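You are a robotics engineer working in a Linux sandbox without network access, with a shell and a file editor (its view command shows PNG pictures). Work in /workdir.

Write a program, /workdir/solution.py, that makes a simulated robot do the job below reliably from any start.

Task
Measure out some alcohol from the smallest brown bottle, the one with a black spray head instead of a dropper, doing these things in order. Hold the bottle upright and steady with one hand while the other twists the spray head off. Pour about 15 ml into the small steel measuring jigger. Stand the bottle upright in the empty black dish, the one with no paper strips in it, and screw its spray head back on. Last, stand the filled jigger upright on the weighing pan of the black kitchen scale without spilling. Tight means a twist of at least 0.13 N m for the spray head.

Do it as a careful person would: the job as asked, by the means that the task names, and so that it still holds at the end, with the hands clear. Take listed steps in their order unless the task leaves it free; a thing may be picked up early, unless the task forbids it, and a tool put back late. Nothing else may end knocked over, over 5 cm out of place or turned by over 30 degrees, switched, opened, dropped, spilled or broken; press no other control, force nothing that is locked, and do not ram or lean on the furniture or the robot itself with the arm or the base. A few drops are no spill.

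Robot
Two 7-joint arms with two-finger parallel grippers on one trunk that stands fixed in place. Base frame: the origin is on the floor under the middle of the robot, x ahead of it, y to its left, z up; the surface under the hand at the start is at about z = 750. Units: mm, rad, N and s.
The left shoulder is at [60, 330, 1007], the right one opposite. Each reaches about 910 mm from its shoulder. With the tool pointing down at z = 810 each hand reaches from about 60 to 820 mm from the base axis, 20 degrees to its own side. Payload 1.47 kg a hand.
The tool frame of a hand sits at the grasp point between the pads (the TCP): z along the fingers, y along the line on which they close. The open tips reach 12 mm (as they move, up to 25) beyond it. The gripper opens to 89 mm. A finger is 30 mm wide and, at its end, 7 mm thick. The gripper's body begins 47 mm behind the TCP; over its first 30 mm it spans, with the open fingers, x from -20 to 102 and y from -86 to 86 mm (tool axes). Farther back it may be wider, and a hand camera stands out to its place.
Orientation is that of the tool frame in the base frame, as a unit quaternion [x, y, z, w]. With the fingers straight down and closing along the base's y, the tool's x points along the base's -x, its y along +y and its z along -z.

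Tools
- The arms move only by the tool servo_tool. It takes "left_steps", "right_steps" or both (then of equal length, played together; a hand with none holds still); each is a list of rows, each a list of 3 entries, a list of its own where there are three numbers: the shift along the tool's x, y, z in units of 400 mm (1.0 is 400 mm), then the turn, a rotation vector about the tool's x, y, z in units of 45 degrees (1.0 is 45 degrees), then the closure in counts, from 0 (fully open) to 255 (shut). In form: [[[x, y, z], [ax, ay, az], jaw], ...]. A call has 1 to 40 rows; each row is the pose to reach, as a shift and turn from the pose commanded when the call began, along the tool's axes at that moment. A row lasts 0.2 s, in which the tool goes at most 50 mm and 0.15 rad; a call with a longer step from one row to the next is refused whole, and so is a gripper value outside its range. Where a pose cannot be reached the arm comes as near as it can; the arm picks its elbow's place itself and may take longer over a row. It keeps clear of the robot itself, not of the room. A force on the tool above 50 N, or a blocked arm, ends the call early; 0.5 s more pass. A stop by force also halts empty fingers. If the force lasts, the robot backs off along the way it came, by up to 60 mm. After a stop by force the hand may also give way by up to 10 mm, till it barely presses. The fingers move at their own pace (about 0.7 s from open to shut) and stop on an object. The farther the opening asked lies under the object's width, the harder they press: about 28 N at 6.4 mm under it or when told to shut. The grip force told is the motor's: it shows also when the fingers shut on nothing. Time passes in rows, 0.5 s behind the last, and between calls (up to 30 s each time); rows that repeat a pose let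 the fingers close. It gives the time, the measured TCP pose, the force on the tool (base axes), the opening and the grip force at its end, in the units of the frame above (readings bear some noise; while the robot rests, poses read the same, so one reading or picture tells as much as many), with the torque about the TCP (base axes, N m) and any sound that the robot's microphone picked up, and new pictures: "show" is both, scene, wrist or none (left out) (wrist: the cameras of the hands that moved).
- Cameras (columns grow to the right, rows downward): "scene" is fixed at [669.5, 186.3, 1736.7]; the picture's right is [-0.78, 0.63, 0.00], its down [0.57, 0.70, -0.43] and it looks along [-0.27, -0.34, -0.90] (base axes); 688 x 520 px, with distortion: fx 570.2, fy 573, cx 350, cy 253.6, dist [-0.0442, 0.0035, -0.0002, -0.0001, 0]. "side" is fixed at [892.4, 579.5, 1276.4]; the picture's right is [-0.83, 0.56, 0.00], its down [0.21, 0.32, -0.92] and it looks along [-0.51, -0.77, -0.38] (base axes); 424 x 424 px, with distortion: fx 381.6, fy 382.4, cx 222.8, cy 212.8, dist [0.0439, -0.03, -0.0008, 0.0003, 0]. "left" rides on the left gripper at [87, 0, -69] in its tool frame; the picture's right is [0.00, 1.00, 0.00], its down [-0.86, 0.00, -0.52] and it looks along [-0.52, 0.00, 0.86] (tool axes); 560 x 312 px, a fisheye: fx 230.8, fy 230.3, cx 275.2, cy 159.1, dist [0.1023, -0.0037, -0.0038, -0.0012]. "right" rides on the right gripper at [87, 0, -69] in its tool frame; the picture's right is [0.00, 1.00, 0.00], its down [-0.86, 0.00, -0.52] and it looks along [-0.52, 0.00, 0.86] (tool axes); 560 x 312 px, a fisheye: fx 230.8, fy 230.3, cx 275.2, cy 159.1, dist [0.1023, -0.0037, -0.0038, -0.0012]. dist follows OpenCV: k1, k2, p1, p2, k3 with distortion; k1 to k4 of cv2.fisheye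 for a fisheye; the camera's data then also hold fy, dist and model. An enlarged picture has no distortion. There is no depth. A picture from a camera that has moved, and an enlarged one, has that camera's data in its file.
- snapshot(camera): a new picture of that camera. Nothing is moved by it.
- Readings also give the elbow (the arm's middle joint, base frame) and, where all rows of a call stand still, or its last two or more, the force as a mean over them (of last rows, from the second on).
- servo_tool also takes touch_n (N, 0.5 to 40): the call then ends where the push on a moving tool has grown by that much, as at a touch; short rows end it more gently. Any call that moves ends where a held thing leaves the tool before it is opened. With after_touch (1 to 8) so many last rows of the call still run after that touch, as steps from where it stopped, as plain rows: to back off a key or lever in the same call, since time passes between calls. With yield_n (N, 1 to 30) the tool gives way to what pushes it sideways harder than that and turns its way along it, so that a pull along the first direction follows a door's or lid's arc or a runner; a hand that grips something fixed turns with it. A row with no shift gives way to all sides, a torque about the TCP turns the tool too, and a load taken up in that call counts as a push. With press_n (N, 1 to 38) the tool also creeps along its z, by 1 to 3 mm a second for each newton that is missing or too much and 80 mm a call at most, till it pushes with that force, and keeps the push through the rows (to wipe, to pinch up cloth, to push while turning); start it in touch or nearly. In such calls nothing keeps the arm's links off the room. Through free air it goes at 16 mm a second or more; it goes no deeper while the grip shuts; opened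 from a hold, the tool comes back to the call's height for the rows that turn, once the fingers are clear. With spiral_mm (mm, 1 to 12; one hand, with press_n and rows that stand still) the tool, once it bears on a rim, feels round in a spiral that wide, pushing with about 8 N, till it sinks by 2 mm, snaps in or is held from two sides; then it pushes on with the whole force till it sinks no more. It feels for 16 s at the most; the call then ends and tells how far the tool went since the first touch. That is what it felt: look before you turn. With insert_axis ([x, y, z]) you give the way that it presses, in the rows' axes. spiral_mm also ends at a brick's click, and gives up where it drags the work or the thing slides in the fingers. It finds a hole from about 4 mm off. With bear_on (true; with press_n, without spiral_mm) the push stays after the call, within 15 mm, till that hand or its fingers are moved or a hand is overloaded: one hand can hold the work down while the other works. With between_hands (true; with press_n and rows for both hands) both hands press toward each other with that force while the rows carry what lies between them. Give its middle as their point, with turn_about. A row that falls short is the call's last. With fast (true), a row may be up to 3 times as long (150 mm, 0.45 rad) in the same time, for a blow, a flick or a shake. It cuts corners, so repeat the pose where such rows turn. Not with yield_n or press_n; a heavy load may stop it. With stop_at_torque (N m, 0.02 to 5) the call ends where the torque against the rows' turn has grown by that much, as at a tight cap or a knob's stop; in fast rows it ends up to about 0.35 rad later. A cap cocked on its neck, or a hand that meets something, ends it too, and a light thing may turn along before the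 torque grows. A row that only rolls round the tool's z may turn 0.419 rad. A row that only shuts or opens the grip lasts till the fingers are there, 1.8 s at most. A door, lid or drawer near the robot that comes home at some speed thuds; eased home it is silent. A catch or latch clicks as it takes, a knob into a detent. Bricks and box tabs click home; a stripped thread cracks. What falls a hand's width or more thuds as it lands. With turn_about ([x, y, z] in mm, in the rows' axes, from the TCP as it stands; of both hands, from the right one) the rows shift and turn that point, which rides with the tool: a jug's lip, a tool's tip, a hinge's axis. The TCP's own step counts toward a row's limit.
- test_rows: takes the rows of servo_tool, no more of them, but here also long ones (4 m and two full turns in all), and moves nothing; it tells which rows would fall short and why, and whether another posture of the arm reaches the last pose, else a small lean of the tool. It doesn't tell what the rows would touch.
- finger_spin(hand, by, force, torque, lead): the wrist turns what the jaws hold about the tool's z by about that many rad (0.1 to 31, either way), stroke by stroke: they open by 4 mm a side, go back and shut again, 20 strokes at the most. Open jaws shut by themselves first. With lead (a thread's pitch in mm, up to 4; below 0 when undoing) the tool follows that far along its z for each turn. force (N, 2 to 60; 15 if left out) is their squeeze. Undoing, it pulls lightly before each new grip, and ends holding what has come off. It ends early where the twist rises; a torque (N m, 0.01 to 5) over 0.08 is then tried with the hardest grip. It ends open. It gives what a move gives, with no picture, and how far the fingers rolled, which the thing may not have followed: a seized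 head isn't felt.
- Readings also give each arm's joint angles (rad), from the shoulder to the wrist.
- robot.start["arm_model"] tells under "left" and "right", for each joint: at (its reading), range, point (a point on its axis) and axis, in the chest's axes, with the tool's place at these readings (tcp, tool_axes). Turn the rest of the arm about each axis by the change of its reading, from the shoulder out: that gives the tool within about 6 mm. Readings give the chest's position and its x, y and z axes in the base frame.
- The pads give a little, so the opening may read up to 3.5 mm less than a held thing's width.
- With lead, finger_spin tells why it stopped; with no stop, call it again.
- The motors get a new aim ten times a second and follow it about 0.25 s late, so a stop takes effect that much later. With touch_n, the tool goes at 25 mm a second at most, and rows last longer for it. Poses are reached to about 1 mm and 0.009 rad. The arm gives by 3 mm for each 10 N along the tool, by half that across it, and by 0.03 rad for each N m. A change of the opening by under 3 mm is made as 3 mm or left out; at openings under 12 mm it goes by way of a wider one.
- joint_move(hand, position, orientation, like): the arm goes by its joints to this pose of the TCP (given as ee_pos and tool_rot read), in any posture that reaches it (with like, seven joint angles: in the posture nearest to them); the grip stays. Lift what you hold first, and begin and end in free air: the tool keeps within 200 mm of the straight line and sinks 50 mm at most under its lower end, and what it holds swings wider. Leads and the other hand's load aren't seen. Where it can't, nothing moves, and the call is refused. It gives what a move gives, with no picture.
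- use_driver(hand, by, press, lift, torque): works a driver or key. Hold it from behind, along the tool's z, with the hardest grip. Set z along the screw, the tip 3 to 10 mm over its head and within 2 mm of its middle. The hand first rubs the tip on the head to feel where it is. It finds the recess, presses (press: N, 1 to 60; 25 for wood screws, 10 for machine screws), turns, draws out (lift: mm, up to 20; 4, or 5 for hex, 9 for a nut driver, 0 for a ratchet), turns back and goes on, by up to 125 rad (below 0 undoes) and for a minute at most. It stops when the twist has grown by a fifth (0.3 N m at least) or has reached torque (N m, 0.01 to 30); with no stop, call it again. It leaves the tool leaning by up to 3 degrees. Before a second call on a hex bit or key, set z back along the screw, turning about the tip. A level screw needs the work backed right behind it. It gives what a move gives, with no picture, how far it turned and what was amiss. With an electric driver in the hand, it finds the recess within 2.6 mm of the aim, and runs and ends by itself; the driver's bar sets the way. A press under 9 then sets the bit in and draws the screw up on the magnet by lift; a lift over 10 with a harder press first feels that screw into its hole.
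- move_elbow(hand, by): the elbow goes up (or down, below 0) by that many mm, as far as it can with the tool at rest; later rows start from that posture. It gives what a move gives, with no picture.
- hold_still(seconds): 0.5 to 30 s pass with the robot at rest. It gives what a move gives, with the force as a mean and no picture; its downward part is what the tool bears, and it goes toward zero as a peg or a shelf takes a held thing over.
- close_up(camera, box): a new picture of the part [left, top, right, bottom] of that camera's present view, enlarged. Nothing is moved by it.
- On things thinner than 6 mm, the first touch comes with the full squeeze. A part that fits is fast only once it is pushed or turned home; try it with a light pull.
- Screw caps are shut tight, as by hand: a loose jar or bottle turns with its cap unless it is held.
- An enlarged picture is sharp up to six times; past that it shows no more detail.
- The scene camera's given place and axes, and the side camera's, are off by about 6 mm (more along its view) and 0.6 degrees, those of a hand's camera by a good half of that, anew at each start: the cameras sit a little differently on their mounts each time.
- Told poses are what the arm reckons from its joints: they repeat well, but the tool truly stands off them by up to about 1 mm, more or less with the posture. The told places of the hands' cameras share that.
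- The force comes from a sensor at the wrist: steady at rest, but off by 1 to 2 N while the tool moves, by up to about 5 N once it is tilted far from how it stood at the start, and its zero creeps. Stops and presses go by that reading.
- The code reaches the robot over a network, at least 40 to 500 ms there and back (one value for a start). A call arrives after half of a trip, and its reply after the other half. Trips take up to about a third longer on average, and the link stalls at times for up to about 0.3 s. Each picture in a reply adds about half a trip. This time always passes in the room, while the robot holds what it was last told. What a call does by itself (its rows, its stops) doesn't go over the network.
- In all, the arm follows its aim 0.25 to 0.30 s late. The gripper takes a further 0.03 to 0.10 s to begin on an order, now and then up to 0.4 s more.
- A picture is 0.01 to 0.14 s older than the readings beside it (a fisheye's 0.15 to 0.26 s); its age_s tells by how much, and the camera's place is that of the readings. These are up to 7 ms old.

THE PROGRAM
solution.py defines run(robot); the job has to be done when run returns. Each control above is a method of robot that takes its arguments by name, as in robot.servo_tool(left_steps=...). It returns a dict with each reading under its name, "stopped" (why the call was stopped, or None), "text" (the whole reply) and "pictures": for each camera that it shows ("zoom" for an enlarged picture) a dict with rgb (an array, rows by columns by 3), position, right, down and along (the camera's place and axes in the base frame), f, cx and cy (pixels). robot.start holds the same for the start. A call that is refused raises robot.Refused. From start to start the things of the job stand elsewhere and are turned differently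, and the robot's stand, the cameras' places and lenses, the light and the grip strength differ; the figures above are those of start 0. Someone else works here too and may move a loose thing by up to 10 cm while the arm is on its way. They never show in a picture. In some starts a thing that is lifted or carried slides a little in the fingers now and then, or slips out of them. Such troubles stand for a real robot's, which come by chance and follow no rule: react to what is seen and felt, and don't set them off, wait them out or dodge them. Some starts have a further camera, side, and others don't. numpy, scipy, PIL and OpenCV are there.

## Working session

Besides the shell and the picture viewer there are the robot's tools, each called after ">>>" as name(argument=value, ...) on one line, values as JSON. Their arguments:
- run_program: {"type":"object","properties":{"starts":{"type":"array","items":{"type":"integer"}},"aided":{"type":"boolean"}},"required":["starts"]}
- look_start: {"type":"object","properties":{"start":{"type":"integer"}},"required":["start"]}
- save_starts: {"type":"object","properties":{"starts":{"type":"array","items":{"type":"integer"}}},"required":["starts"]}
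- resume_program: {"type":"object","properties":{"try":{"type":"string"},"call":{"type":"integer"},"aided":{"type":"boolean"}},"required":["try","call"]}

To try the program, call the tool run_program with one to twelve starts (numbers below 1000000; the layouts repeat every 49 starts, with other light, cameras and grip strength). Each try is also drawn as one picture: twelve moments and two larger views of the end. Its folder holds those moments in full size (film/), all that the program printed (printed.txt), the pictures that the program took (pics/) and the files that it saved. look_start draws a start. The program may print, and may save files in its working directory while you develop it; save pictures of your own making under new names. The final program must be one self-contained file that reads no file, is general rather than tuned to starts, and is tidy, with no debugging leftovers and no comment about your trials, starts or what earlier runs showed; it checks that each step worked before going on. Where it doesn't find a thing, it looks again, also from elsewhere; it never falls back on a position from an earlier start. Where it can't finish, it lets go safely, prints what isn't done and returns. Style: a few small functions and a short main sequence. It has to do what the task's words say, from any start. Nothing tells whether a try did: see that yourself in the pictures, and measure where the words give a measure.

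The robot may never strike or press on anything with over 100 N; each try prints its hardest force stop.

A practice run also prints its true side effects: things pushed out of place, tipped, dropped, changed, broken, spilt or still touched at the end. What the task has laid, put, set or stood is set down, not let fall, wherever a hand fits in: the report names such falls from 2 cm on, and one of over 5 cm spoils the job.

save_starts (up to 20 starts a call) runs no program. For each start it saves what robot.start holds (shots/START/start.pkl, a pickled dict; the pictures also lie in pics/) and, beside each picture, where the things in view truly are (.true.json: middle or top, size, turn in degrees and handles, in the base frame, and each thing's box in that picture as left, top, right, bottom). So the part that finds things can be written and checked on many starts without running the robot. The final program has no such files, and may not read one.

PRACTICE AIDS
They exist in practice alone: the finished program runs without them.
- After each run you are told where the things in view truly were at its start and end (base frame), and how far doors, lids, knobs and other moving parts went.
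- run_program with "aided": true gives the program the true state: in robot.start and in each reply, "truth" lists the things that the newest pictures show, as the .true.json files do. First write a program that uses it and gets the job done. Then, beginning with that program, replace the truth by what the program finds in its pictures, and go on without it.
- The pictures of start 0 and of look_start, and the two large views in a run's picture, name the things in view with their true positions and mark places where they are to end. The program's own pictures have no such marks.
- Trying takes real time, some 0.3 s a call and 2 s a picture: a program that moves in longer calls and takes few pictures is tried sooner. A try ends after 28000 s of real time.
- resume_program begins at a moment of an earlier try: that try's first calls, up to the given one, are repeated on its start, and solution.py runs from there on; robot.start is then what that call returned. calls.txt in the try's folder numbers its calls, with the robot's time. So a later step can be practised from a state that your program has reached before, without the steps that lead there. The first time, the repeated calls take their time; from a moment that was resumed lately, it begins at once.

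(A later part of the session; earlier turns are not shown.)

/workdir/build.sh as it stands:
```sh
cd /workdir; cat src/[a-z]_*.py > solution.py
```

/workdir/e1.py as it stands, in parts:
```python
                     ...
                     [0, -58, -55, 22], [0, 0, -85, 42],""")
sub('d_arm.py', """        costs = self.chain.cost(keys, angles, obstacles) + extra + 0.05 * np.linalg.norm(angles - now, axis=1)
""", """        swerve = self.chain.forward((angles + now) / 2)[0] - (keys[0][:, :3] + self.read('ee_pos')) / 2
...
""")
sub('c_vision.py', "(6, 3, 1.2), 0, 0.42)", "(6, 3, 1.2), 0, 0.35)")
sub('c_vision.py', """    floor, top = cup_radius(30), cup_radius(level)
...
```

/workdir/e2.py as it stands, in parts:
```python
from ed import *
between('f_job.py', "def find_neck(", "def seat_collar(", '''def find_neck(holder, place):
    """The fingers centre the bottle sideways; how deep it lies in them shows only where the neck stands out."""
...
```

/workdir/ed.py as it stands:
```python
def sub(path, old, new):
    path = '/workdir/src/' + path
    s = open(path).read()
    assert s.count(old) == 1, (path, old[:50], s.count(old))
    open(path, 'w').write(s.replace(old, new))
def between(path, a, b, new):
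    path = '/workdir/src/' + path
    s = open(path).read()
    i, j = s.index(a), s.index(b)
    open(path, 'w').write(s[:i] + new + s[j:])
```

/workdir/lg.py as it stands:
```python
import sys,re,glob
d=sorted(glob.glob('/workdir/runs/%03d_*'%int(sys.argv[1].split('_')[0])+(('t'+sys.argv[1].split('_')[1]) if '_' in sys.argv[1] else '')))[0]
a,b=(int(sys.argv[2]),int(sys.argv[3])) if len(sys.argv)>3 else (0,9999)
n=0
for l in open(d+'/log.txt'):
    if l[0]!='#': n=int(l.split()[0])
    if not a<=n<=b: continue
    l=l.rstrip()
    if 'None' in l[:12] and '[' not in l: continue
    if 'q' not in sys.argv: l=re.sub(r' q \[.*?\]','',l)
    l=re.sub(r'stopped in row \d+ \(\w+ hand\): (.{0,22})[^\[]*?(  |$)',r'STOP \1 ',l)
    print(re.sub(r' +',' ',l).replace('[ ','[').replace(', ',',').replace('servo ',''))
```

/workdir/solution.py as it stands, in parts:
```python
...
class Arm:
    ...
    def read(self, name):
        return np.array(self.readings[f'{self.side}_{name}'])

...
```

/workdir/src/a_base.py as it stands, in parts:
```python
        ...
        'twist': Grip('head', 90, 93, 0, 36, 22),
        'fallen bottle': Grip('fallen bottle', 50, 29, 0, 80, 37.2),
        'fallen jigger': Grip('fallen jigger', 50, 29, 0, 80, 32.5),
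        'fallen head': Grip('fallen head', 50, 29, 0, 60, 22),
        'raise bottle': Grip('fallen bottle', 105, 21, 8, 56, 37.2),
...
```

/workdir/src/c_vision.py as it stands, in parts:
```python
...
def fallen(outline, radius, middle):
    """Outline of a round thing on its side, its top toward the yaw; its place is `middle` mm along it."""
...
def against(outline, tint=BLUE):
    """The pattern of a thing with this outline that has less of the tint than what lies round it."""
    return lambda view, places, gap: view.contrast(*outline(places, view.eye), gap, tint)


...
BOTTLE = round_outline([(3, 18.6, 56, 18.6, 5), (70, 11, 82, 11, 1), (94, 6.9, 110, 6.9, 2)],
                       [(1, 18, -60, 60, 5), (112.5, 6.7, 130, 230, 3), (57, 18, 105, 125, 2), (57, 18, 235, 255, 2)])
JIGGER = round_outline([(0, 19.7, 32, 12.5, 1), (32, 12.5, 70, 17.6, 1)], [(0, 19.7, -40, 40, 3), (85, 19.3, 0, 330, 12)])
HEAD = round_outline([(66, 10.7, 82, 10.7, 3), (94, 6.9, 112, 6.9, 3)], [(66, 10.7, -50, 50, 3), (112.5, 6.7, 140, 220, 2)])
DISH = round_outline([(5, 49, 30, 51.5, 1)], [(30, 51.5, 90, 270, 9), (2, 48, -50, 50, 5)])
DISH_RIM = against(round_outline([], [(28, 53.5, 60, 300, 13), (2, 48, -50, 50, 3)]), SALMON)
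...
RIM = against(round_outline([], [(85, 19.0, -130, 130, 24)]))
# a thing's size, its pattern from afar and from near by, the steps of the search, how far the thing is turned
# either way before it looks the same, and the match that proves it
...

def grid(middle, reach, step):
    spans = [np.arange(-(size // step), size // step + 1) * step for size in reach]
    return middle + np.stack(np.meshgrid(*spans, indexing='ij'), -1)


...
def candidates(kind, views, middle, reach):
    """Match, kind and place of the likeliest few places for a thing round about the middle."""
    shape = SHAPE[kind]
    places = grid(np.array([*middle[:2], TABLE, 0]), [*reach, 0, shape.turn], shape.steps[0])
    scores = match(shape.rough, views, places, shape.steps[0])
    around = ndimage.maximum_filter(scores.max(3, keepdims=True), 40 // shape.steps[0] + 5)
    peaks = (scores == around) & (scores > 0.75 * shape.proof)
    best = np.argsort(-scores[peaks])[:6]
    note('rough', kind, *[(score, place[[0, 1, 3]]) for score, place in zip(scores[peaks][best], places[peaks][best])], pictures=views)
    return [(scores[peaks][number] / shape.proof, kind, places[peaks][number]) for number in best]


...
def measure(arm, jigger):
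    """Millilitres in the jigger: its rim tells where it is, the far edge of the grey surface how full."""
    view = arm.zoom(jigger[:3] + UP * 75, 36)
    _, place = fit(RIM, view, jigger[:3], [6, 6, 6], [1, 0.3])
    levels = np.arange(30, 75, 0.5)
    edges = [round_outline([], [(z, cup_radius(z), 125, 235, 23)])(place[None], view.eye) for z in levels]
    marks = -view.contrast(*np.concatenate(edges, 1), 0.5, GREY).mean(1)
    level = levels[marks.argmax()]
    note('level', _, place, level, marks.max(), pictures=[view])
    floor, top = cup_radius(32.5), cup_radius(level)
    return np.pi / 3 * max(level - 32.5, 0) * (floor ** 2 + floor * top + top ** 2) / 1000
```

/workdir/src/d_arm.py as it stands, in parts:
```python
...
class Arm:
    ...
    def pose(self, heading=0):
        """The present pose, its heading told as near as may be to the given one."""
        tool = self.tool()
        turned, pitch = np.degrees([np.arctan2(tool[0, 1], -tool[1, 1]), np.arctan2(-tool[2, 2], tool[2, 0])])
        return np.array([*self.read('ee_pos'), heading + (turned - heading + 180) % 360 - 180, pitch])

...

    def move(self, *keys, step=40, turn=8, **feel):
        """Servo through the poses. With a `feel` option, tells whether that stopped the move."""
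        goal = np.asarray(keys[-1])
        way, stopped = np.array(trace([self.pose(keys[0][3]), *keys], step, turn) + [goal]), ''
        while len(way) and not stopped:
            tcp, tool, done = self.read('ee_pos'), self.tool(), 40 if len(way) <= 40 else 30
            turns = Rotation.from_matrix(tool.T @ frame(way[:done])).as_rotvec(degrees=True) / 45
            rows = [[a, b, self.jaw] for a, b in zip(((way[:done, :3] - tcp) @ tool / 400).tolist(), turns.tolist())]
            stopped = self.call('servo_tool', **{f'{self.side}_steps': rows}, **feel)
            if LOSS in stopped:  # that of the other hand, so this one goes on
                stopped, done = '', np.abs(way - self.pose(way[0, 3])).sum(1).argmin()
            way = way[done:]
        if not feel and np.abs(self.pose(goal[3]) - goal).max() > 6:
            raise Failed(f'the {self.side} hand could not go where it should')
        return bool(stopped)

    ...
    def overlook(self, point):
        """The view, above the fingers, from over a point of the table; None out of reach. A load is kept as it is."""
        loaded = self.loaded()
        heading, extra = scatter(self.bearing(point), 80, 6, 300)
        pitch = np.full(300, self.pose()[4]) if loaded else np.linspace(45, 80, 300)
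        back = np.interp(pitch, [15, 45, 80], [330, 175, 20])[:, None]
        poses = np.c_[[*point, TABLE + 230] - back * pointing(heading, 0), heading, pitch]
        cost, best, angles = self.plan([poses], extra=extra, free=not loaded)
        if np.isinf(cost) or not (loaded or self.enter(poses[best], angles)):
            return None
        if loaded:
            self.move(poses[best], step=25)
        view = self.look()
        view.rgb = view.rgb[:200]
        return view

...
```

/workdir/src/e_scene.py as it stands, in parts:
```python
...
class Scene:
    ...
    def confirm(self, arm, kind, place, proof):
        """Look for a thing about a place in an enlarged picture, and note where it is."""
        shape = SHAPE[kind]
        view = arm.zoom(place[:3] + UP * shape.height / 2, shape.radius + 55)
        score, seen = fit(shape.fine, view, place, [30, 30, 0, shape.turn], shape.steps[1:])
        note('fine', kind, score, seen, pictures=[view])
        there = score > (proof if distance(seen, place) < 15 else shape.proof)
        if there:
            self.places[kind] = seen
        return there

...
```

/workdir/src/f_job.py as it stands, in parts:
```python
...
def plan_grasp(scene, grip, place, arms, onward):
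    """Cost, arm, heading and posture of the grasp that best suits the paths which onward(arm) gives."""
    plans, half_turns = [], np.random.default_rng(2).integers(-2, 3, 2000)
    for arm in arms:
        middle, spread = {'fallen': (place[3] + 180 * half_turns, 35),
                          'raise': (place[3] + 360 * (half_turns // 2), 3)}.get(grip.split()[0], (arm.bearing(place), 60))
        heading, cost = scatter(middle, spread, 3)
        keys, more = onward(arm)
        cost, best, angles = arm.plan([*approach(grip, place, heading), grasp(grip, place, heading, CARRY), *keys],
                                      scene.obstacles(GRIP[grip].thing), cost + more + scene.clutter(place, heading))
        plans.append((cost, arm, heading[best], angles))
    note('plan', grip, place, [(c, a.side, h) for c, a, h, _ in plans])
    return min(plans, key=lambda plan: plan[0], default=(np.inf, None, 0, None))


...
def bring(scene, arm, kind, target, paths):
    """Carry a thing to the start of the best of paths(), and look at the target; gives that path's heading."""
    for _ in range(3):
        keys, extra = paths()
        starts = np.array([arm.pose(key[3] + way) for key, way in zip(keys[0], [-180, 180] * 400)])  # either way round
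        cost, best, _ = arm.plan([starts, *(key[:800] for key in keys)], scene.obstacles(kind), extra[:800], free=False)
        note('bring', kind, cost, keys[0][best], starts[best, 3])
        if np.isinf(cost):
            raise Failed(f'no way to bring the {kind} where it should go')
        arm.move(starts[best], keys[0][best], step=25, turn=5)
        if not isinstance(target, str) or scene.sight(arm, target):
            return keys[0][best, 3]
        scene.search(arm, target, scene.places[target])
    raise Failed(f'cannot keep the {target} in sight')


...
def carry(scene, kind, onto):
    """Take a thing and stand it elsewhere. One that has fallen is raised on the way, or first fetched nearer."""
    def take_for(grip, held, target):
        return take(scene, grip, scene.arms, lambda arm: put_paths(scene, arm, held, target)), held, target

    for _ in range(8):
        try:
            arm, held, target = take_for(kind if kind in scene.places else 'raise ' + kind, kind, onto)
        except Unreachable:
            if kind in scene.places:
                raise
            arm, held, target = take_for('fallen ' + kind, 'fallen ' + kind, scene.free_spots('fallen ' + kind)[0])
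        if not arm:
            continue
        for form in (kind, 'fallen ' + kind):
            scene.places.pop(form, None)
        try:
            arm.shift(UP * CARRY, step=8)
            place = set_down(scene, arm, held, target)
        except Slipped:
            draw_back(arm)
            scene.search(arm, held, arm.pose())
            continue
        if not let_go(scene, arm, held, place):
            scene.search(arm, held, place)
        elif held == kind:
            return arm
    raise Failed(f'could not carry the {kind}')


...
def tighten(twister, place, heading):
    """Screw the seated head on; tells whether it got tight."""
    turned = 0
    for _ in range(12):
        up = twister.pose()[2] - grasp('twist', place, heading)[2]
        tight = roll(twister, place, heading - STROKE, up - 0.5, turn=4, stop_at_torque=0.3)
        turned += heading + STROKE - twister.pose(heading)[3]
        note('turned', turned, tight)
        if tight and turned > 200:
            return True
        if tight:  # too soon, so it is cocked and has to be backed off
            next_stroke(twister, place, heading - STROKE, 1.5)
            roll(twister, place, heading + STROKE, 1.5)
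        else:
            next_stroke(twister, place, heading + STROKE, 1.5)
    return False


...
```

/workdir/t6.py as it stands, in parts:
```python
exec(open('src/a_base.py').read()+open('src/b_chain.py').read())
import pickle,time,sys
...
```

```bash
cd /workdir && python lg.py 45_27 86 91 | cut -c1-200;  python lg.py 45_27 160 250 | grep -v "^# rough" | cut -c1-200
```

```text
86 171.0 r [620. -0.5 847.4 -17.2 90.1] F [0.3 -0.2 -0.1] Tz -0.01 w 22.1 head[620,0,765,0,15]
87 173.7 r [619.9 -0.4 859.8 -17.2 90. ] F [-0.4 -0.4 -0.1] Tz -0.02 w 22.1 head[620,0,777,0,15]
88 178.1 r [620.4 0.1 992.3 -52. 90.1] F [-0.5 -0.3 -0.2] Tz -0.02 w 21.6 head[620,0,910,0,-25]
89 182.0 r joint [451. -484.4 1096. 30. 67.7] F [-1.9 -2.8 2.1] Tz 0.03 w 0.0 stopped (right hand): the held thing left the tool; the commanded pose heard stopped (right hand) bottle[619,-1,751,0,-45]
90 183.9 r joint [400. -519.8 1100.1 40.1 64.8] F [-0.2 -0.8 1.4] Tz 0.02 w 0.0 bottle[620,0,751,0,-44]
91 188.4 l [615.5 5.6 932.3 -52.1 15.1] F [0. -0.1 1.6] Tz 0.06 w 36.8 bottle[619,0,891,0,-44]
# bring bottle 0.93 [470.3 121.5 930.3 -80.1 45. ] -52.06 | true [619,0,891,0,-44]
# fine bottle 0.23 [344.6 -202.2 755. 0. ] | true [345,-202,755,0,-87] v50
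161 272.4 l [352.4 -136.1 1002.9 -97.7 15.1] F [-0.8 -0.7 1.8] Tz 0.12 w 88.3
162 275.7 l joint [399.9 519.9 1099.7 -40.3 64.9] F [0.1 0.2 1. ] Tz 0.01 w 88.3
163 277.2 r joint [346.2 -447.9 979.9 33.8 77.6] F [0. -0.3 0.4] Tz 0.0 w 88.8
165 278.9 r joint [356.5 -308.3 979.8 49.4 79.1] F [0. 0. 0.7] Tz -0.01 w 88.8
# fine fallen head 0.30 [392. -544.8 750. -286. ] | true [309,-580,747,95,-68] v52
# fine fallen head 0.29 [190.8 -317.6 750. 78.8] | true [309,-580,747,95,-68] v53
169 296.7 r joint [343.5 -545.5 979.9 -28.8 77.2] F [0.4 -0.8 0.3] Tz -0.01 w 88.8
171 298.3 r joint [351.2 -412. 980.3 -21.3 79.6] F [-0.5 -0.5 0. ] Tz 0.0 w 88.8
# fine fallen head 0.65 [330. -564.4 750. 38. ] | true [309,-580,747,95,-68] v55
# plan raise head [330. -564.4 750. 38. ] ((inf left 395.51) (1.51 right 37.31)) | true [309,-580,747,95,-68]
174 310.6 r joint [338.1 -558.6 1026.3 37.4 97.8] F [-0.4 -0.6 -0.3] Tz -0.03 w 88.8
# fine fallen head 0.65 [330.8 -564.4 750. 37.2] | true [309,-580,747,95,-68] v56
176 314.9 r [341.4 -555. 895.8 37.3 98.3] F [-0.1 0. -0.5] Tz -0.02 w 88.8
# fine fallen head 0.70 [330. -565.2 750. 37.2] | true [309,-580,747,95,-68] v57
178 318.1 r [341.2 -555.1 895.9 37.3 98.3] F [-0.1 -0.2 -0.5] Tz -0.03 w 43.6
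179 320.2 r [331.7 -564.3 777.1 36.3 98. ] F [0. -0.6 -0.3] Tz -0.03 w 43.6
180 321.6 r [331.8 -564.3 777.6 36.3 98. ] F [-0.1 -0.2 1.9] Tz -0.02 w 22.1 head[310,-581,747,94,-68]
181 325.1 r [331. -564.1 892.1 36.2 98. ] F [-0.6 -0.2 -0.1] Tz -0.02 w 0.0 STOP the held thing left th head[295,-580,746,91,-64]
182 326.8 r [331.1 -564.1 892. 36.3 98. ] F [-0.4 -0.3 -0.3] Tz -0.02 w 60.0 head[296,-580,745,95,-68]
183 329.1 r [330.3 -563.9 1010.1 36.2 98. ] F [-0.2 -0.4 -0.1] Tz -0.03 w 60.0
184 330.3 r [330.3 -563.9 1009.9 36.2 98. ] F [-0.2 -0.5 -0.1] Tz -0.03 w 88.8
185 332.3 r joint [306. -613.2 980.5 -40.6 77.3] F [-0.2 -0.8 -0.4] Tz 0.0 w 88.8
187 334.4 r joint [326.7 -464.3 979.9 -81.9 77.8] F [-0.2 -0.7 -0.4] Tz -0.03 w 88.8
# fine fallen head 0.65 [317.5 -568.7 750. 28.8] | true [296,-580,745,95,-68] v59
# plan raise head [317.5 -568.7 750. 28.8] ((inf left 386.31) (1.67 right 28.10)) | true [296,-580,745,95,-68]
190 351.0 r joint [327.3 -563.7 1026.4 28.1 98. ] F [-0.4 -0.4 -0.1] Tz -0.03 w 88.8
# fine fallen head 0.69 [319.9 -567.9 750. 28. ] | true [296,-580,745,95,-68] v60
192 355.0 r [329.8 -562.1 895.9 28.1 98. ] F [-0.4 -0.4 0. ] Tz -0.02 w 88.8
# fine fallen head 0.70 [319.1 -568.7 750. 28. ] | true [296,-580,745,95,-68] v61
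194 358.3 r [329.8 -562.1 896.2 28.1 98. ] F [-0.4 -0.5 0.1] Tz -0.03 w 43.9
195 360.4 r [321.6 -567.8 776.2 27.6 98. ] F [0. -0.6 -0.3] Tz -0.03 w 43.9
196 361.7 r [321.8 -568. 777.3 27.6 98. ] F [-0.5 -1.1 1.4] Tz -0.04 w 21.6 head[297,-581,745,94,-69]
197 366.1 r [321.4 -567.9 916.7 27.6 98. ] F [-0.4 -0.6 -0.7] Tz -0.04 w 21.6 head[297,-581,885,94,-69]
# bring head 0.65 [349. -214.8 973.1 109.8 8. ] 27.60 | true [297,-581,885,94,-69]
198 370.8 r [340. -330.8 953.6 82.4 37.5] F [-0.8 0.5 2.2] Tz -0.11 w 0.0 STOP the held thing left th head[309,-429,746,90,-18]
199 372.5 r [340. -330.7 953.7 82.4 37.5] F [-0.8 0.7 2.2] Tz -0.11 w 60.0
200 375.0 r [339.8 -330.7 1009.9 82.5 37.6] F [-0.5 0.7 2.4] Tz -0.07 w 60.0
201 376.2 r [339.9 -330.8 1009.9 82.5 37.6] F [-0.5 0.8 2.4] Tz -0.07 w 88.8
202 377.7 r joint [240.2 -515. 979.7 48.8 50. ] F [-0.5 -0.3 2.1] Tz -0.02 w 88.8
204 379.2 r joint [306.2 -408.4 979.8 77. 50.2] F [-1. 0.4 2.1] Tz -0.1 w 88.8
# fine fallen head 0.68 [317.9 -403.6 750. 72. ] | true [309,-429,746,90,-18] v63
# plan raise head [317.9 -403.6 750. 72. ] ((inf left 429.51) (inf right 429.51)) | true [309,-429,746,90,-18]
# plan fallen head [317.9 -403.6 750. 72. ] ((0.74 left -117.14) (0.71 right -127.32)) | true [309,-429,746,90,-18]
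207 399.0 r joint [341.1 -373.1 1015. -127.6 49.8] F [-0.4 -0.8 -1.2] Tz -0.04 w 88.8
# fine fallen head 0.68 [317.5 -403.2 750. 72. ] | true [309,-429,746,90,-18] v64
209 403.4 r [352.8 -356.9 877.7 -127.1 50.3] F [-0.9 -0.3 -1.1] Tz 0.02 w 88.8
# fine fallen head 0.72 [317.5 -402.4 750. 72. ] | true [309,-429,746,90,-18] v65
211 408.0 r [352.8 -356.8 878. -127.1 50.3] F [-1. -0.4 -1.1] Tz 0.02 w 60.0
212 410.1 r [317.3 -402.8 778.9 -127. 49.8] F [-1. -0.5 -1.7] Tz 0.02 w 60.0
213 411.5 r [317.3 -402.6 779. -127.4 49.9] F [-0.6 -0.8 -1.4] Tz -0.02 w 25.6 head[308,-428,745,90,-19]
214 413.2 r [317.3 -402.6 779. -127.4 49.9] F [-0.6 -0.7 -1.4] Tz -0.02 w 88.8
215 415.3 r [352.7 -357.4 878. -127.4 49.9] F [-0.6 -0.5 -1.8] Tz -0.02 w 88.8
216 416.9 r [341.6 -373.6 1015.2 -127.2 50.1] F [-0.7 -0.7 -1.4] Tz -0.02 w 88.8
# plan raise head [317.5 -402.4 750. 72. ] ((inf left 429.51) (inf right 429.51)) | true [308,-428,745,90,-19]
# plan fallen head [317.5 -402.4 750. 72. ] ((0.74 left -117.14) (0.27 right -134.92)) | true [308,-428,745,90,-19]
217 420.0 r joint [344.3 -375. 1015.1 -134.9 50. ] F [-0.6 -0.2 -1.3] Tz -0.01 w 88.8
# fine fallen head 0.72 [316.7 -402.4 750. 70. ] | true [308,-428,745,90,-19] v66
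219 424.4 r [358.2 -361.6 877.5 -134.9 50.1] F [-0.4 0. -1.3] Tz 0.0 w 88.8
# fine fallen head 0.72 [316.7 -401.6 750. 70. ] | true [308,-428,745,90,-19] v67
221 428.5 r [358.2 -361.5 877.8 -134.9 50.1] F [-0.3 -0.2 -1.3] Tz -0.01 w 60.0
222 430.5 r [316.6 -401.4 778.9 -137.1 50. ] F [-0.9 0. -1. ] Tz 0.04 w 60.0
223 432.0 r [316.7 -401.3 779. -137.1 50. ] F [-0.7 -0.1 -1.1] Tz 0.02 w 26.4 head[306,-426,746,91,-22]
224 433.5 r [316.7 -401.3 779.1 -137.1 50. ] F [-0.7 -0.1 -1. ] Tz 0.02 w 88.8 head[310,-426,746,95,-31]
225 435.5 r [357.4 -361.3 878.1 -135. 50. ] F [-0.7 -0.4 -1.4] Tz -0.01 w 88.8
226 437.2 r [345.6 -374.8 1014.9 -134.9 50. ] F [-0.5 -0.4 -1.8] Tz -0.02 w 88.8
# plan raise head [316.7 -401.6 750. 70. ] ((inf left 427.51) (inf right 427.51)) | true [310,-426,746,95,-31]
# plan fallen head [316.7 -401.6 750. 70. ] ((0.74 left -119.14) (0.26 right -136.92)) | true [310,-426,746,95,-31]
227 440.4 r joint [345.1 -375.5 1014.5 -136.8 50. ] F [-1. -0.2 -1.1] Tz 0.02 w 88.8
# fine fallen head 0.67 [318.7 -401.6 750. 68.8] | true [310,-426,746,95,-31] v68
229 445.2 r [358.5 -361.5 878.1 -136.9 49.9] F [-0.8 -0.2 -1.3] Tz 0.0 w 88.8
# fine fallen head 0.69 [318.7 -400.8 750. 68.8] | true [310,-426,746,95,-31] v69
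231 449.5 r [358.5 -361.6 878.3 -137.3 50. ] F [-0.9 -0.5 -1.3] Tz 0.0 w 60.0
232 451.6 r [318.5 -400.6 778.9 -137.7 50. ] F [-0.5 -0.2 -1.5] Tz -0.02 w 60.0
233 453.1 r [318.5 -400.8 778.8 -137.7 50. ] F [-0.5 -0.1 -1.5] Tz 0.0 w 26.4 head[308,-425,746,94,-32]
234 454.7 r [318.5 -400.8 778.9 -137.7 50. ] F [-0.5 -0.3 -1.6] Tz -0.02 w 88.8 head[310,-425,747,95,-36]
235 456.8 r [359.3 -362.5 878.6 -137.1 50. ] F [-0.7 -0.5 -1.3] Tz -0.02 w 88.8
236 458.5 r [345. -375.8 1014.7 -137.2 50. ] F [-0.6 0.1 -1.1] Tz 0.02 w 88.8
# plan raise head [318.7 -400.8 750. 68.8] ((inf left 426.31) (inf right 426.31)) | true [310,-425,747,95,-36]
# plan fallen head [318.7 -400.8 750. 68.8] ((0.73 left -120.34) (0.29 right -138.12)) | true [310,-425,747,95,-36]
237 461.1 r joint [347.6 -375.3 1014.7 -138.1 50. ] F [-0.6 -0.2 -1.6] Tz 0.0 w 88.8
# fine fallen head 0.67 [319.5 -400. 750. 67.6] | true [310,-425,747,95,-36] v70
239 464.9 r [362.3 -362.3 877.8 -138.2 50.2] F [-0.4 -0.2 -1.2] Tz -0.01 w 88.8
# fine fallen head 0.69 [319.5 -400. 750. 67.6] | true [310,-425,747,95,-36] v71
241 469.3 r [362.2 -362.3 878. -138.1 50.2] F [-0.5 -0.1 -1.3] Tz -0.01 w 59.5
242 471.4 r [319. -400.7 779.4 -139.4 50. ] F [-0.6 -0.3 -1.4] Tz -0.01 w 59.5
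243 472.8 r [319. -400.4 779.3 -139.4 49.8] F [-0.7 -0.4 -1.3] Tz -0.01 w 26.4 head[308,-424,747,94,-35]
244 474.5 r [319. -400.4 779.4 -139.4 49.8] F [-0.7 -0.4 -1.3] Tz -0.02 w 88.8 head[311,-426,749,90,-23]
245 476.6 r [362.2 -362.3 878. -138.3 50.2] F [-0.8 -0.4 -1.4] Tz -0.01 w 88.8
246 478.2 r [347.5 -375. 1016. -137.9 50.2] F [-0.7 -0.6 -1.3] Tz -0.03 w 88.8
# plan raise head [319.5 -400. 750. 67.6] ((inf left 425.11) (inf right 425.11)) | true [311,-426,749,90,-23]
# plan fallen head [319.5 -400. 750. 67.6] ((0.71 left -121.54) (0.29 right -129.06)) | true [311,-426,749,90,-23]
247 481.6 r joint [343.9 -370.3 1014.7 -129. 50.2] F [-0.5 -0.4 -1.3] Tz -0.02 w 88.8
# fine fallen head 0.67 [320.3 -401.6 750. 66. ] | true [311,-426,749,90,-23] v72
249 485.3 r [355.8 -355. 878. -129.2 49.6] F [-0.7 -0.8 -0.8] Tz -0.03 w 88.8
# fine fallen head 0.70 [320.3 -401.6 750. 66.8] | true [311,-426,749,90,-23] v73
```

```bash
cd /workdir && cat > e3.py <<'E'
from ed import *
between('c_vision.py', "# a thing's size, its pattern", "def grid(", '''# a thing's size, its pattern from afar and from near by, the steps of the search, how far either way
# the search turns it from afar and from near by, and the match that proves it
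Shape = namedtuple('Shape', 'radius height rough fine steps turns proof')
SHAPE = {'bottle': Shape(19, 110, against(BOTTLE), against(BOTTLE), (4, 2, 0.8), (0, 0), 0.4),
         'jigger': Shape(20, 85, against(JIGGER), RIM, (4, 0.7, 0.3), (0, 0), 0.46),
         'dish': Shape(53, 30, against(DISH), DISH_RIM, (6, 3, 1.2), (0, 0), 0.35),
         'scale': Shape(140, 18, against(scale_outline), against(scale_outline), (12, 6, 2.4), (90, 18), 0.4),
         'fallen bottle': Shape(70, 37, *[against(fallen(BOTTLE, 18.3, 40))] * 2, (6, 3, 1.2), (180, 180), 0.45),
         'fallen jigger': Shape(52, 40, fallen_jigger, fallen_jigger, (6, 3, 1.2), (180, 180), 0.57),
         'fallen head': Shape(40, 22, against(fallen(HEAD, 10.5, 76)), fallen_head, (4, 2, 0.8), (180, 180), 0.48)}


''')
sub('c_vision.py', "[*reach, 0, shape.turn]", "[*reach, 0, shape.turns[0]]")
sub('e_scene.py', "[30, 30, 0, shape.turn]", "[30, 30, 0, shape.turns[1]]")
sub('c_vision.py', "[6, 6, 6], [1, 0.3])", "[5, 5, 5], [0.7, 0.3])")
sub('d_arm.py', "def move(self, *keys, step=40, turn=8, **feel):", "def move(self, *keys, step=40, turn=8, slack=6, **feel):")
sub('d_arm.py', "np.abs(self.pose(goal[3]) - goal).max() > 6:\n            raise", "np.abs(self.pose(goal[3]) - goal).max() > slack:\n            raise")
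sub('d_arm.py', "self.move(poses[best], step=25)", "self.move(poses[best], step=25, slack=np.inf)")
sub('f_job.py', "arm.move(starts[best], keys[0][best], step=25, turn=5)", "arm.move(starts[best], keys[0][best], step=25, turn=5, slack=60)")
sub('a_base.py', "50, 29, 0, 80, 37.2)", "50, 29, 0, 80, 38.5)")
sub('a_base.py', "50, 29, 0, 80, 32.5)", "50, 29, 0, 80, 34)")
sub('a_base.py', "50, 29, 0, 60, 22)", "50, 29, 0, 60, 24)")
sub('f_job.py', "(place[3] + 180 * half_turns, 35)", "(place[3] + 180 * half_turns, 25)")
sub('f_job.py', "    for _ in range(8):\n        try:\n            arm, held", "    for _ in range(12):\n        try:\n            arm, held")
E
python e3.py; python lg.py 45_27 250 310 | grep -v "^# rough" | cut -c1-160
```

```text
# fine fallen head 0.70 [320.3 -401.6 750. 66.8] | true [311,-426,749,90,-23] v73
251 488.9 r [355.8 -355.1 878.3 -129.1 49.8] F [-0.7 -0.8 -0.9] Tz -0.03 w 59.5
252 490.9 r [319.5 -401.3 779. -129.8 50.1] F [-1. -0.6 -1.6] Tz -0.01 w 59.5
253 492.4 r [319.7 -402. 779.2 -129.8 50.1] F [-0.8 -0.6 -1.3] Tz -0.01 w 24.4 head[309,-424,749,90,-27]
254 496.9 r [319.5 -401.6 918.9 -129.8 50.2] F [-0.8 -0.5 -1.3] Tz -0.01 w 24.4 head[309,-424,889,90,-28]
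# bring fallen head 0.06 [620. 0. 919. 49.7 50. ] -129.83 | true [309,-424,889,90,-28]
255 506.0 r [621.4 -0.2 917. 49.6 50.2] F [-1.1 -0.7 2.2] Tz -0.04 w 24.4 head[633,22,887,90,151]
256 507.1 r [619.7 -0.4 919.6 49.5 49.9] F [-0.8 -0.8 2.3] Tz -0.02 w 24.4 head[631,22,890,91,143]
257 509.4 r [619.8 0.2 824. 49.6 49.9] F [-0.6 -0.7 1.9] Tz -0.01 w 24.4 head[631,22,794,91,145]
258 515.2 r [619.9 0.3 779. 50.1 50.2] F [-0.8 -0.1 2.1] Tz -0.05 w 24.4 STOP the force on the tool head[631,23,749,90,152]
259 516.6 r [619.9 0.3 779. 50.1 50.2] F [-0.9 -0.2 1.9] Tz -0.06 w 60.0 head[637,20,746,90,154]
260 518.7 r [583. -44.6 877.8 49.9 49.9] F [-0.5 -0.3 2.1] Tz -0.02 w 60.0
261 520.0 r [583. -44.5 877.7 50. 49.9] F [-0.4 -0.5 2. ] Tz -0.01 w 88.8
# fine fallen head 0.73 [625.2 -5.6 750. -116.8] | true [637,20,746,90,154] v74
263 523.9 r [595.1 -30.5 1015.6 49.9 50.1] F [-0.8 -0.5 1.9] Tz -0.04 w 88.8
# plan raise head [625.2 -5.6 750. -116.8] ((0.85 left -116.36) (1.21 right -119.21)) | true [637,20,746,90,154]
264 528.2 r joint [399.5 -520.3 1099.6 40. 64.7] F [-0.4 0. 1.6] Tz -0.03 w 88.8
265 531.0 l joint [620.2 -15.4 1026.2 -116.4 97.8] F [0.2 0. 0.5] Tz 0.03 w 88.3
# fine fallen head 0.69 [624. -5.6 750. -116.8] | true [637,20,746,90,154] v75
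267 534.9 l [619.7 -17.5 895.3 -116.2 97.9] F [0. -0.1 0.6] Tz 0.03 w 88.3
# fine fallen head 0.69 [624. -4.4 750. -116. ] | true [637,20,746,90,154] v76
269 538.7 l [619.5 -17.8 895.9 -116.2 98.4] F [0.4 0. 0.7] Tz 0.02 w 44.4
270 540.8 l [623. -6.4 776.8 -115.7 97.8] F [0.3 0. 0.9] Tz 0.02 w 44.4
271 542.2 l [623.2 -6.4 777.3 -115.7 97.8] F [0.5 0. 1.6] Tz 0.02 w 22.1 head[636,20,746,90,154]
272 546.7 l [623.4 -6.4 917.1 -115.7 97.6] F [0.1 -0.2 0.5] Tz 0.01 w 22.1 head[636,20,885,90,154]
# bring head 0.33 [350. -187.2 973.1 -114.2 8. ] -115.70 | true [636,20,885,90,154]
273 551.9 l [350.2 -187.5 971.9 -114.3 8.1] F [-0.4 -0.6 1.8] Tz 0.01 w 22.1 head[344,-202,901,0,-151]
274 553.0 l [350.1 -187.6 973.1 -114.2 8.2] F [-0.8 -1. 2. ] Tz 0.05 w 22.1 head[344,-202,902,1,-151]
275 554.2 l [349.1 -187.5 945.4 -114.2 8.1] F [-0.7 -0.7 2.4] Tz 0.06 w 22.1 head[342,-202,874,0,-151]
276 560.9 l [350.3 -187.7 887.1 -114.2 7.7] F [-0.6 -0.7 1.8] Tz 0.05 w 22.1 head[344,-203,816,0,-151]
277 566.2 l [350.2 -187. 848.1 -114.3 8.1] F [-0.8 -0.6 3. ] Tz 0.03 w 22.1 STOP the force on the tool head[344,-202,777,1,-151]
278 567.6 l [350.2 -186.9 848.2 -114.2 8.2] F [-0.6 -0.8 2.4] Tz 0.03 w 49.6 head[349,-202,772,15,-152]
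279 569.5 l [386.1 -105.6 875.4 -114.2 8.1] F [-0.8 -0.8 1.8] Tz 0.07 w 49.6
280 571.0 l [386.1 -105.6 875.5 -114.1 8.1] F [-0.7 -0.8 1.9] Tz 0.06 w 88.8
281 572.6 l [374.4 -132.6 1031.4 -114.1 7.7] F [-1. -1. 2.] Tz 0.09 w 88.8
282 574.5 l joint [352.5 -135.7 1002.8 -97.9 15. ] F [-0.7 -0.7 2.6] Tz 0.11 w 88.8
283 576.1 l [356.3 -106.6 850.1 -98. 14.8] F [-0.6 -0.5 2.8] Tz 0.1 w 88.8
284 577.6 l [356.3 -106.6 850.1 -97.8 15. ] F [-0.6 -0.5 2.8] Tz 0.1 w 54.0
285 579.9 l [345.5 -193.5 797.1 -98. 14.8] F [-0.7 -0.6 2.3] Tz 0.11 w 53.5
286 581.1 l [345.4 -193.4 797.2 -98. 14.8] F [-1.1 -0.6 2.7] Tz 0.11 w 36.4 bottle[344,-202,755,0,-87] head[348,-202,771,14,-151]
287 584.9 r joint [343.5 -200.7 997.6 -97.9 90. ] F [-0.4 -0.5 0. ] Tz -0.02 w 88.8 bottle[344,-202,755,0,-86] head[348,-202,771,13,-151]
288 586.3 r [343.6 -200.5 998.4 -97.9 90.1] F [-0.4 -0.7 0. ] Tz -0.01 w 40.0
289 588.8 r [343.2 -201.2 887.8 -63. 90. ] F [-0.7 -0.6 0.4] Tz -0.02 w 40.0
290 591.7 r [344.3 -200.6 850.5 -63.1 90.1] F [-0.3 -0.4 -0.1] Tz -0.01 w 40.0 head[348,-202,771,12,-151]
291 593.1 r [344.1 -200.6 850.4 -63.1 90.1] F [-1.5 -0.6 -0.3] Tz -0.01 w 22.1 bottle[345,-202,755,0,-86] head[346,-202,769,3,-153]
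292 597.6 r [344.5 -201. 850.2 -132.6 90.2] F [-0.2 -0.3 -0.1] Tz -0.01 w 22.1 bottle[344,-202,755,0,-86] head[343,-203,769,3,138]
# turned 69.70 False
293 598.9 r [344.5 -201. 850.2 -132.6 90.2] F [-0.3 0. 0. ] Tz -0.01 w 31.9 head[344,-202,768,0,138]
294 601.5 r [344.9 -200.6 848.9 -62.9 90. ] F [-0.2 -0.4 -0.3] Tz -0.01 w 31.9
295 603.0 r [344.6 -200.8 848.9 -62.9 89.9] F [-1.9 -1.5 0.2] Tz -0.01 w 21.6 bottle[345,-202,755,0,-86] head[345,-202,768,0,138]
296 607.5 r [344.9 -200.7 848.4 -132.8 89.7] F [-0.2 -1.7 -0.1] Tz 0.0 w 21.6 bottle[344,-201,755,0,-86] head[344,-201,768,0,68]
# turned 139.60 False
297 608.7 r [344.9 -200.7 849.4 -132.8 89.9] F [-0.8 -0.3 -0.2] Tz -0.01 w 31.6 bottle[344,-202,755,0,-86] head[344,-202,768,0,68]
298 611.4 r [344.5 -200.6 848.9 -63.2 90. ] F [-0.5 -0.4 0. ] Tz -0.01 w 31.6
299 612.6 r [344.1 -200.8 849. -63.2 90. ] F [-1.4 -0.9 0. ] Tz -0.01 w 21.6 bottle[345,-202,755,0,-86] head[345,-202,768,0,68]
300 617.1 r [344.5 -200.8 848.5 -132.7 90. ] F [0.7 -1.6 0. ] Tz 0.0 w 21.6 bottle[344,-202,755,0,-86] head[344,-202,767,0,-1]
# turned 209.41 False
301 618.4 r [344.5 -200.8 848.5 -132.7 90. ] F [-0.3 -0.4 0. ] Tz -0.01 w 31.6
302 621.1 r [344.2 -200.2 849.5 -62.7 90. ] F [-0.4 -0.7 0. ] Tz -0.01 w 31.6
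303 622.3 r [344.7 -200.7 849.4 -62.8 90. ] F [-1.8 -1.4 0.7] Tz -0.01 w 22.1 bottle[345,-202,755,0,-86] head[345,-202,767,0,-1]
304 626.8 r [344.9 -200.9 848.9 -133.1 90.1] F [-0.2 -1.6 0.1] Tz 0.0 w 22.1 bottle[344,-202,755,0,-86] head[344,-202,767,0,-72]
# turned 279.57 False
305 628.1 r [344.8 -201.1 848.8 -133.1 90.4] F [-0.5 -0.1 0. ] Tz -0.01 w 31.9
306 630.8 r [344.2 -200.3 849.6 -62.8 89.8] F [-0.5 -0.1 -0.5] Tz -0.02 w 31.9 head[344,-202,767,0,-71]
307 632.0 r [344.1 -200.4 849.6 -62.8 89.8] F [-1.4 -1. -0.2] Tz 0.0 w 22.1 bottle[345,-202,755,0,-86] head[345,-202,767,0,-71]
308 636.5 r [344.7 -200.8 849.1 -133.1 89.8] F [0.8 -0.5 -0.1] Tz 0.0 w 22.1 bottle[344,-202,755,0,-86] head[344,-202,766,0,-142]
# turned 349.73 False
309 637.8 r [344.7 -200.8 849.1 -133.1 89.8] F [-0.2 -0.4 0. ] Tz -0.01 w 31.9
310 640.4 r [344.5 -200.4 849.4 -62.8 90. ] F [-0.4 -0.2 -0.2] Tz -0.01 w 31.9
```

```bash
cd /workdir && sh build.sh && python -c "import ast;ast.parse(open('solution.py').read())"
```

```text
(no output)
```

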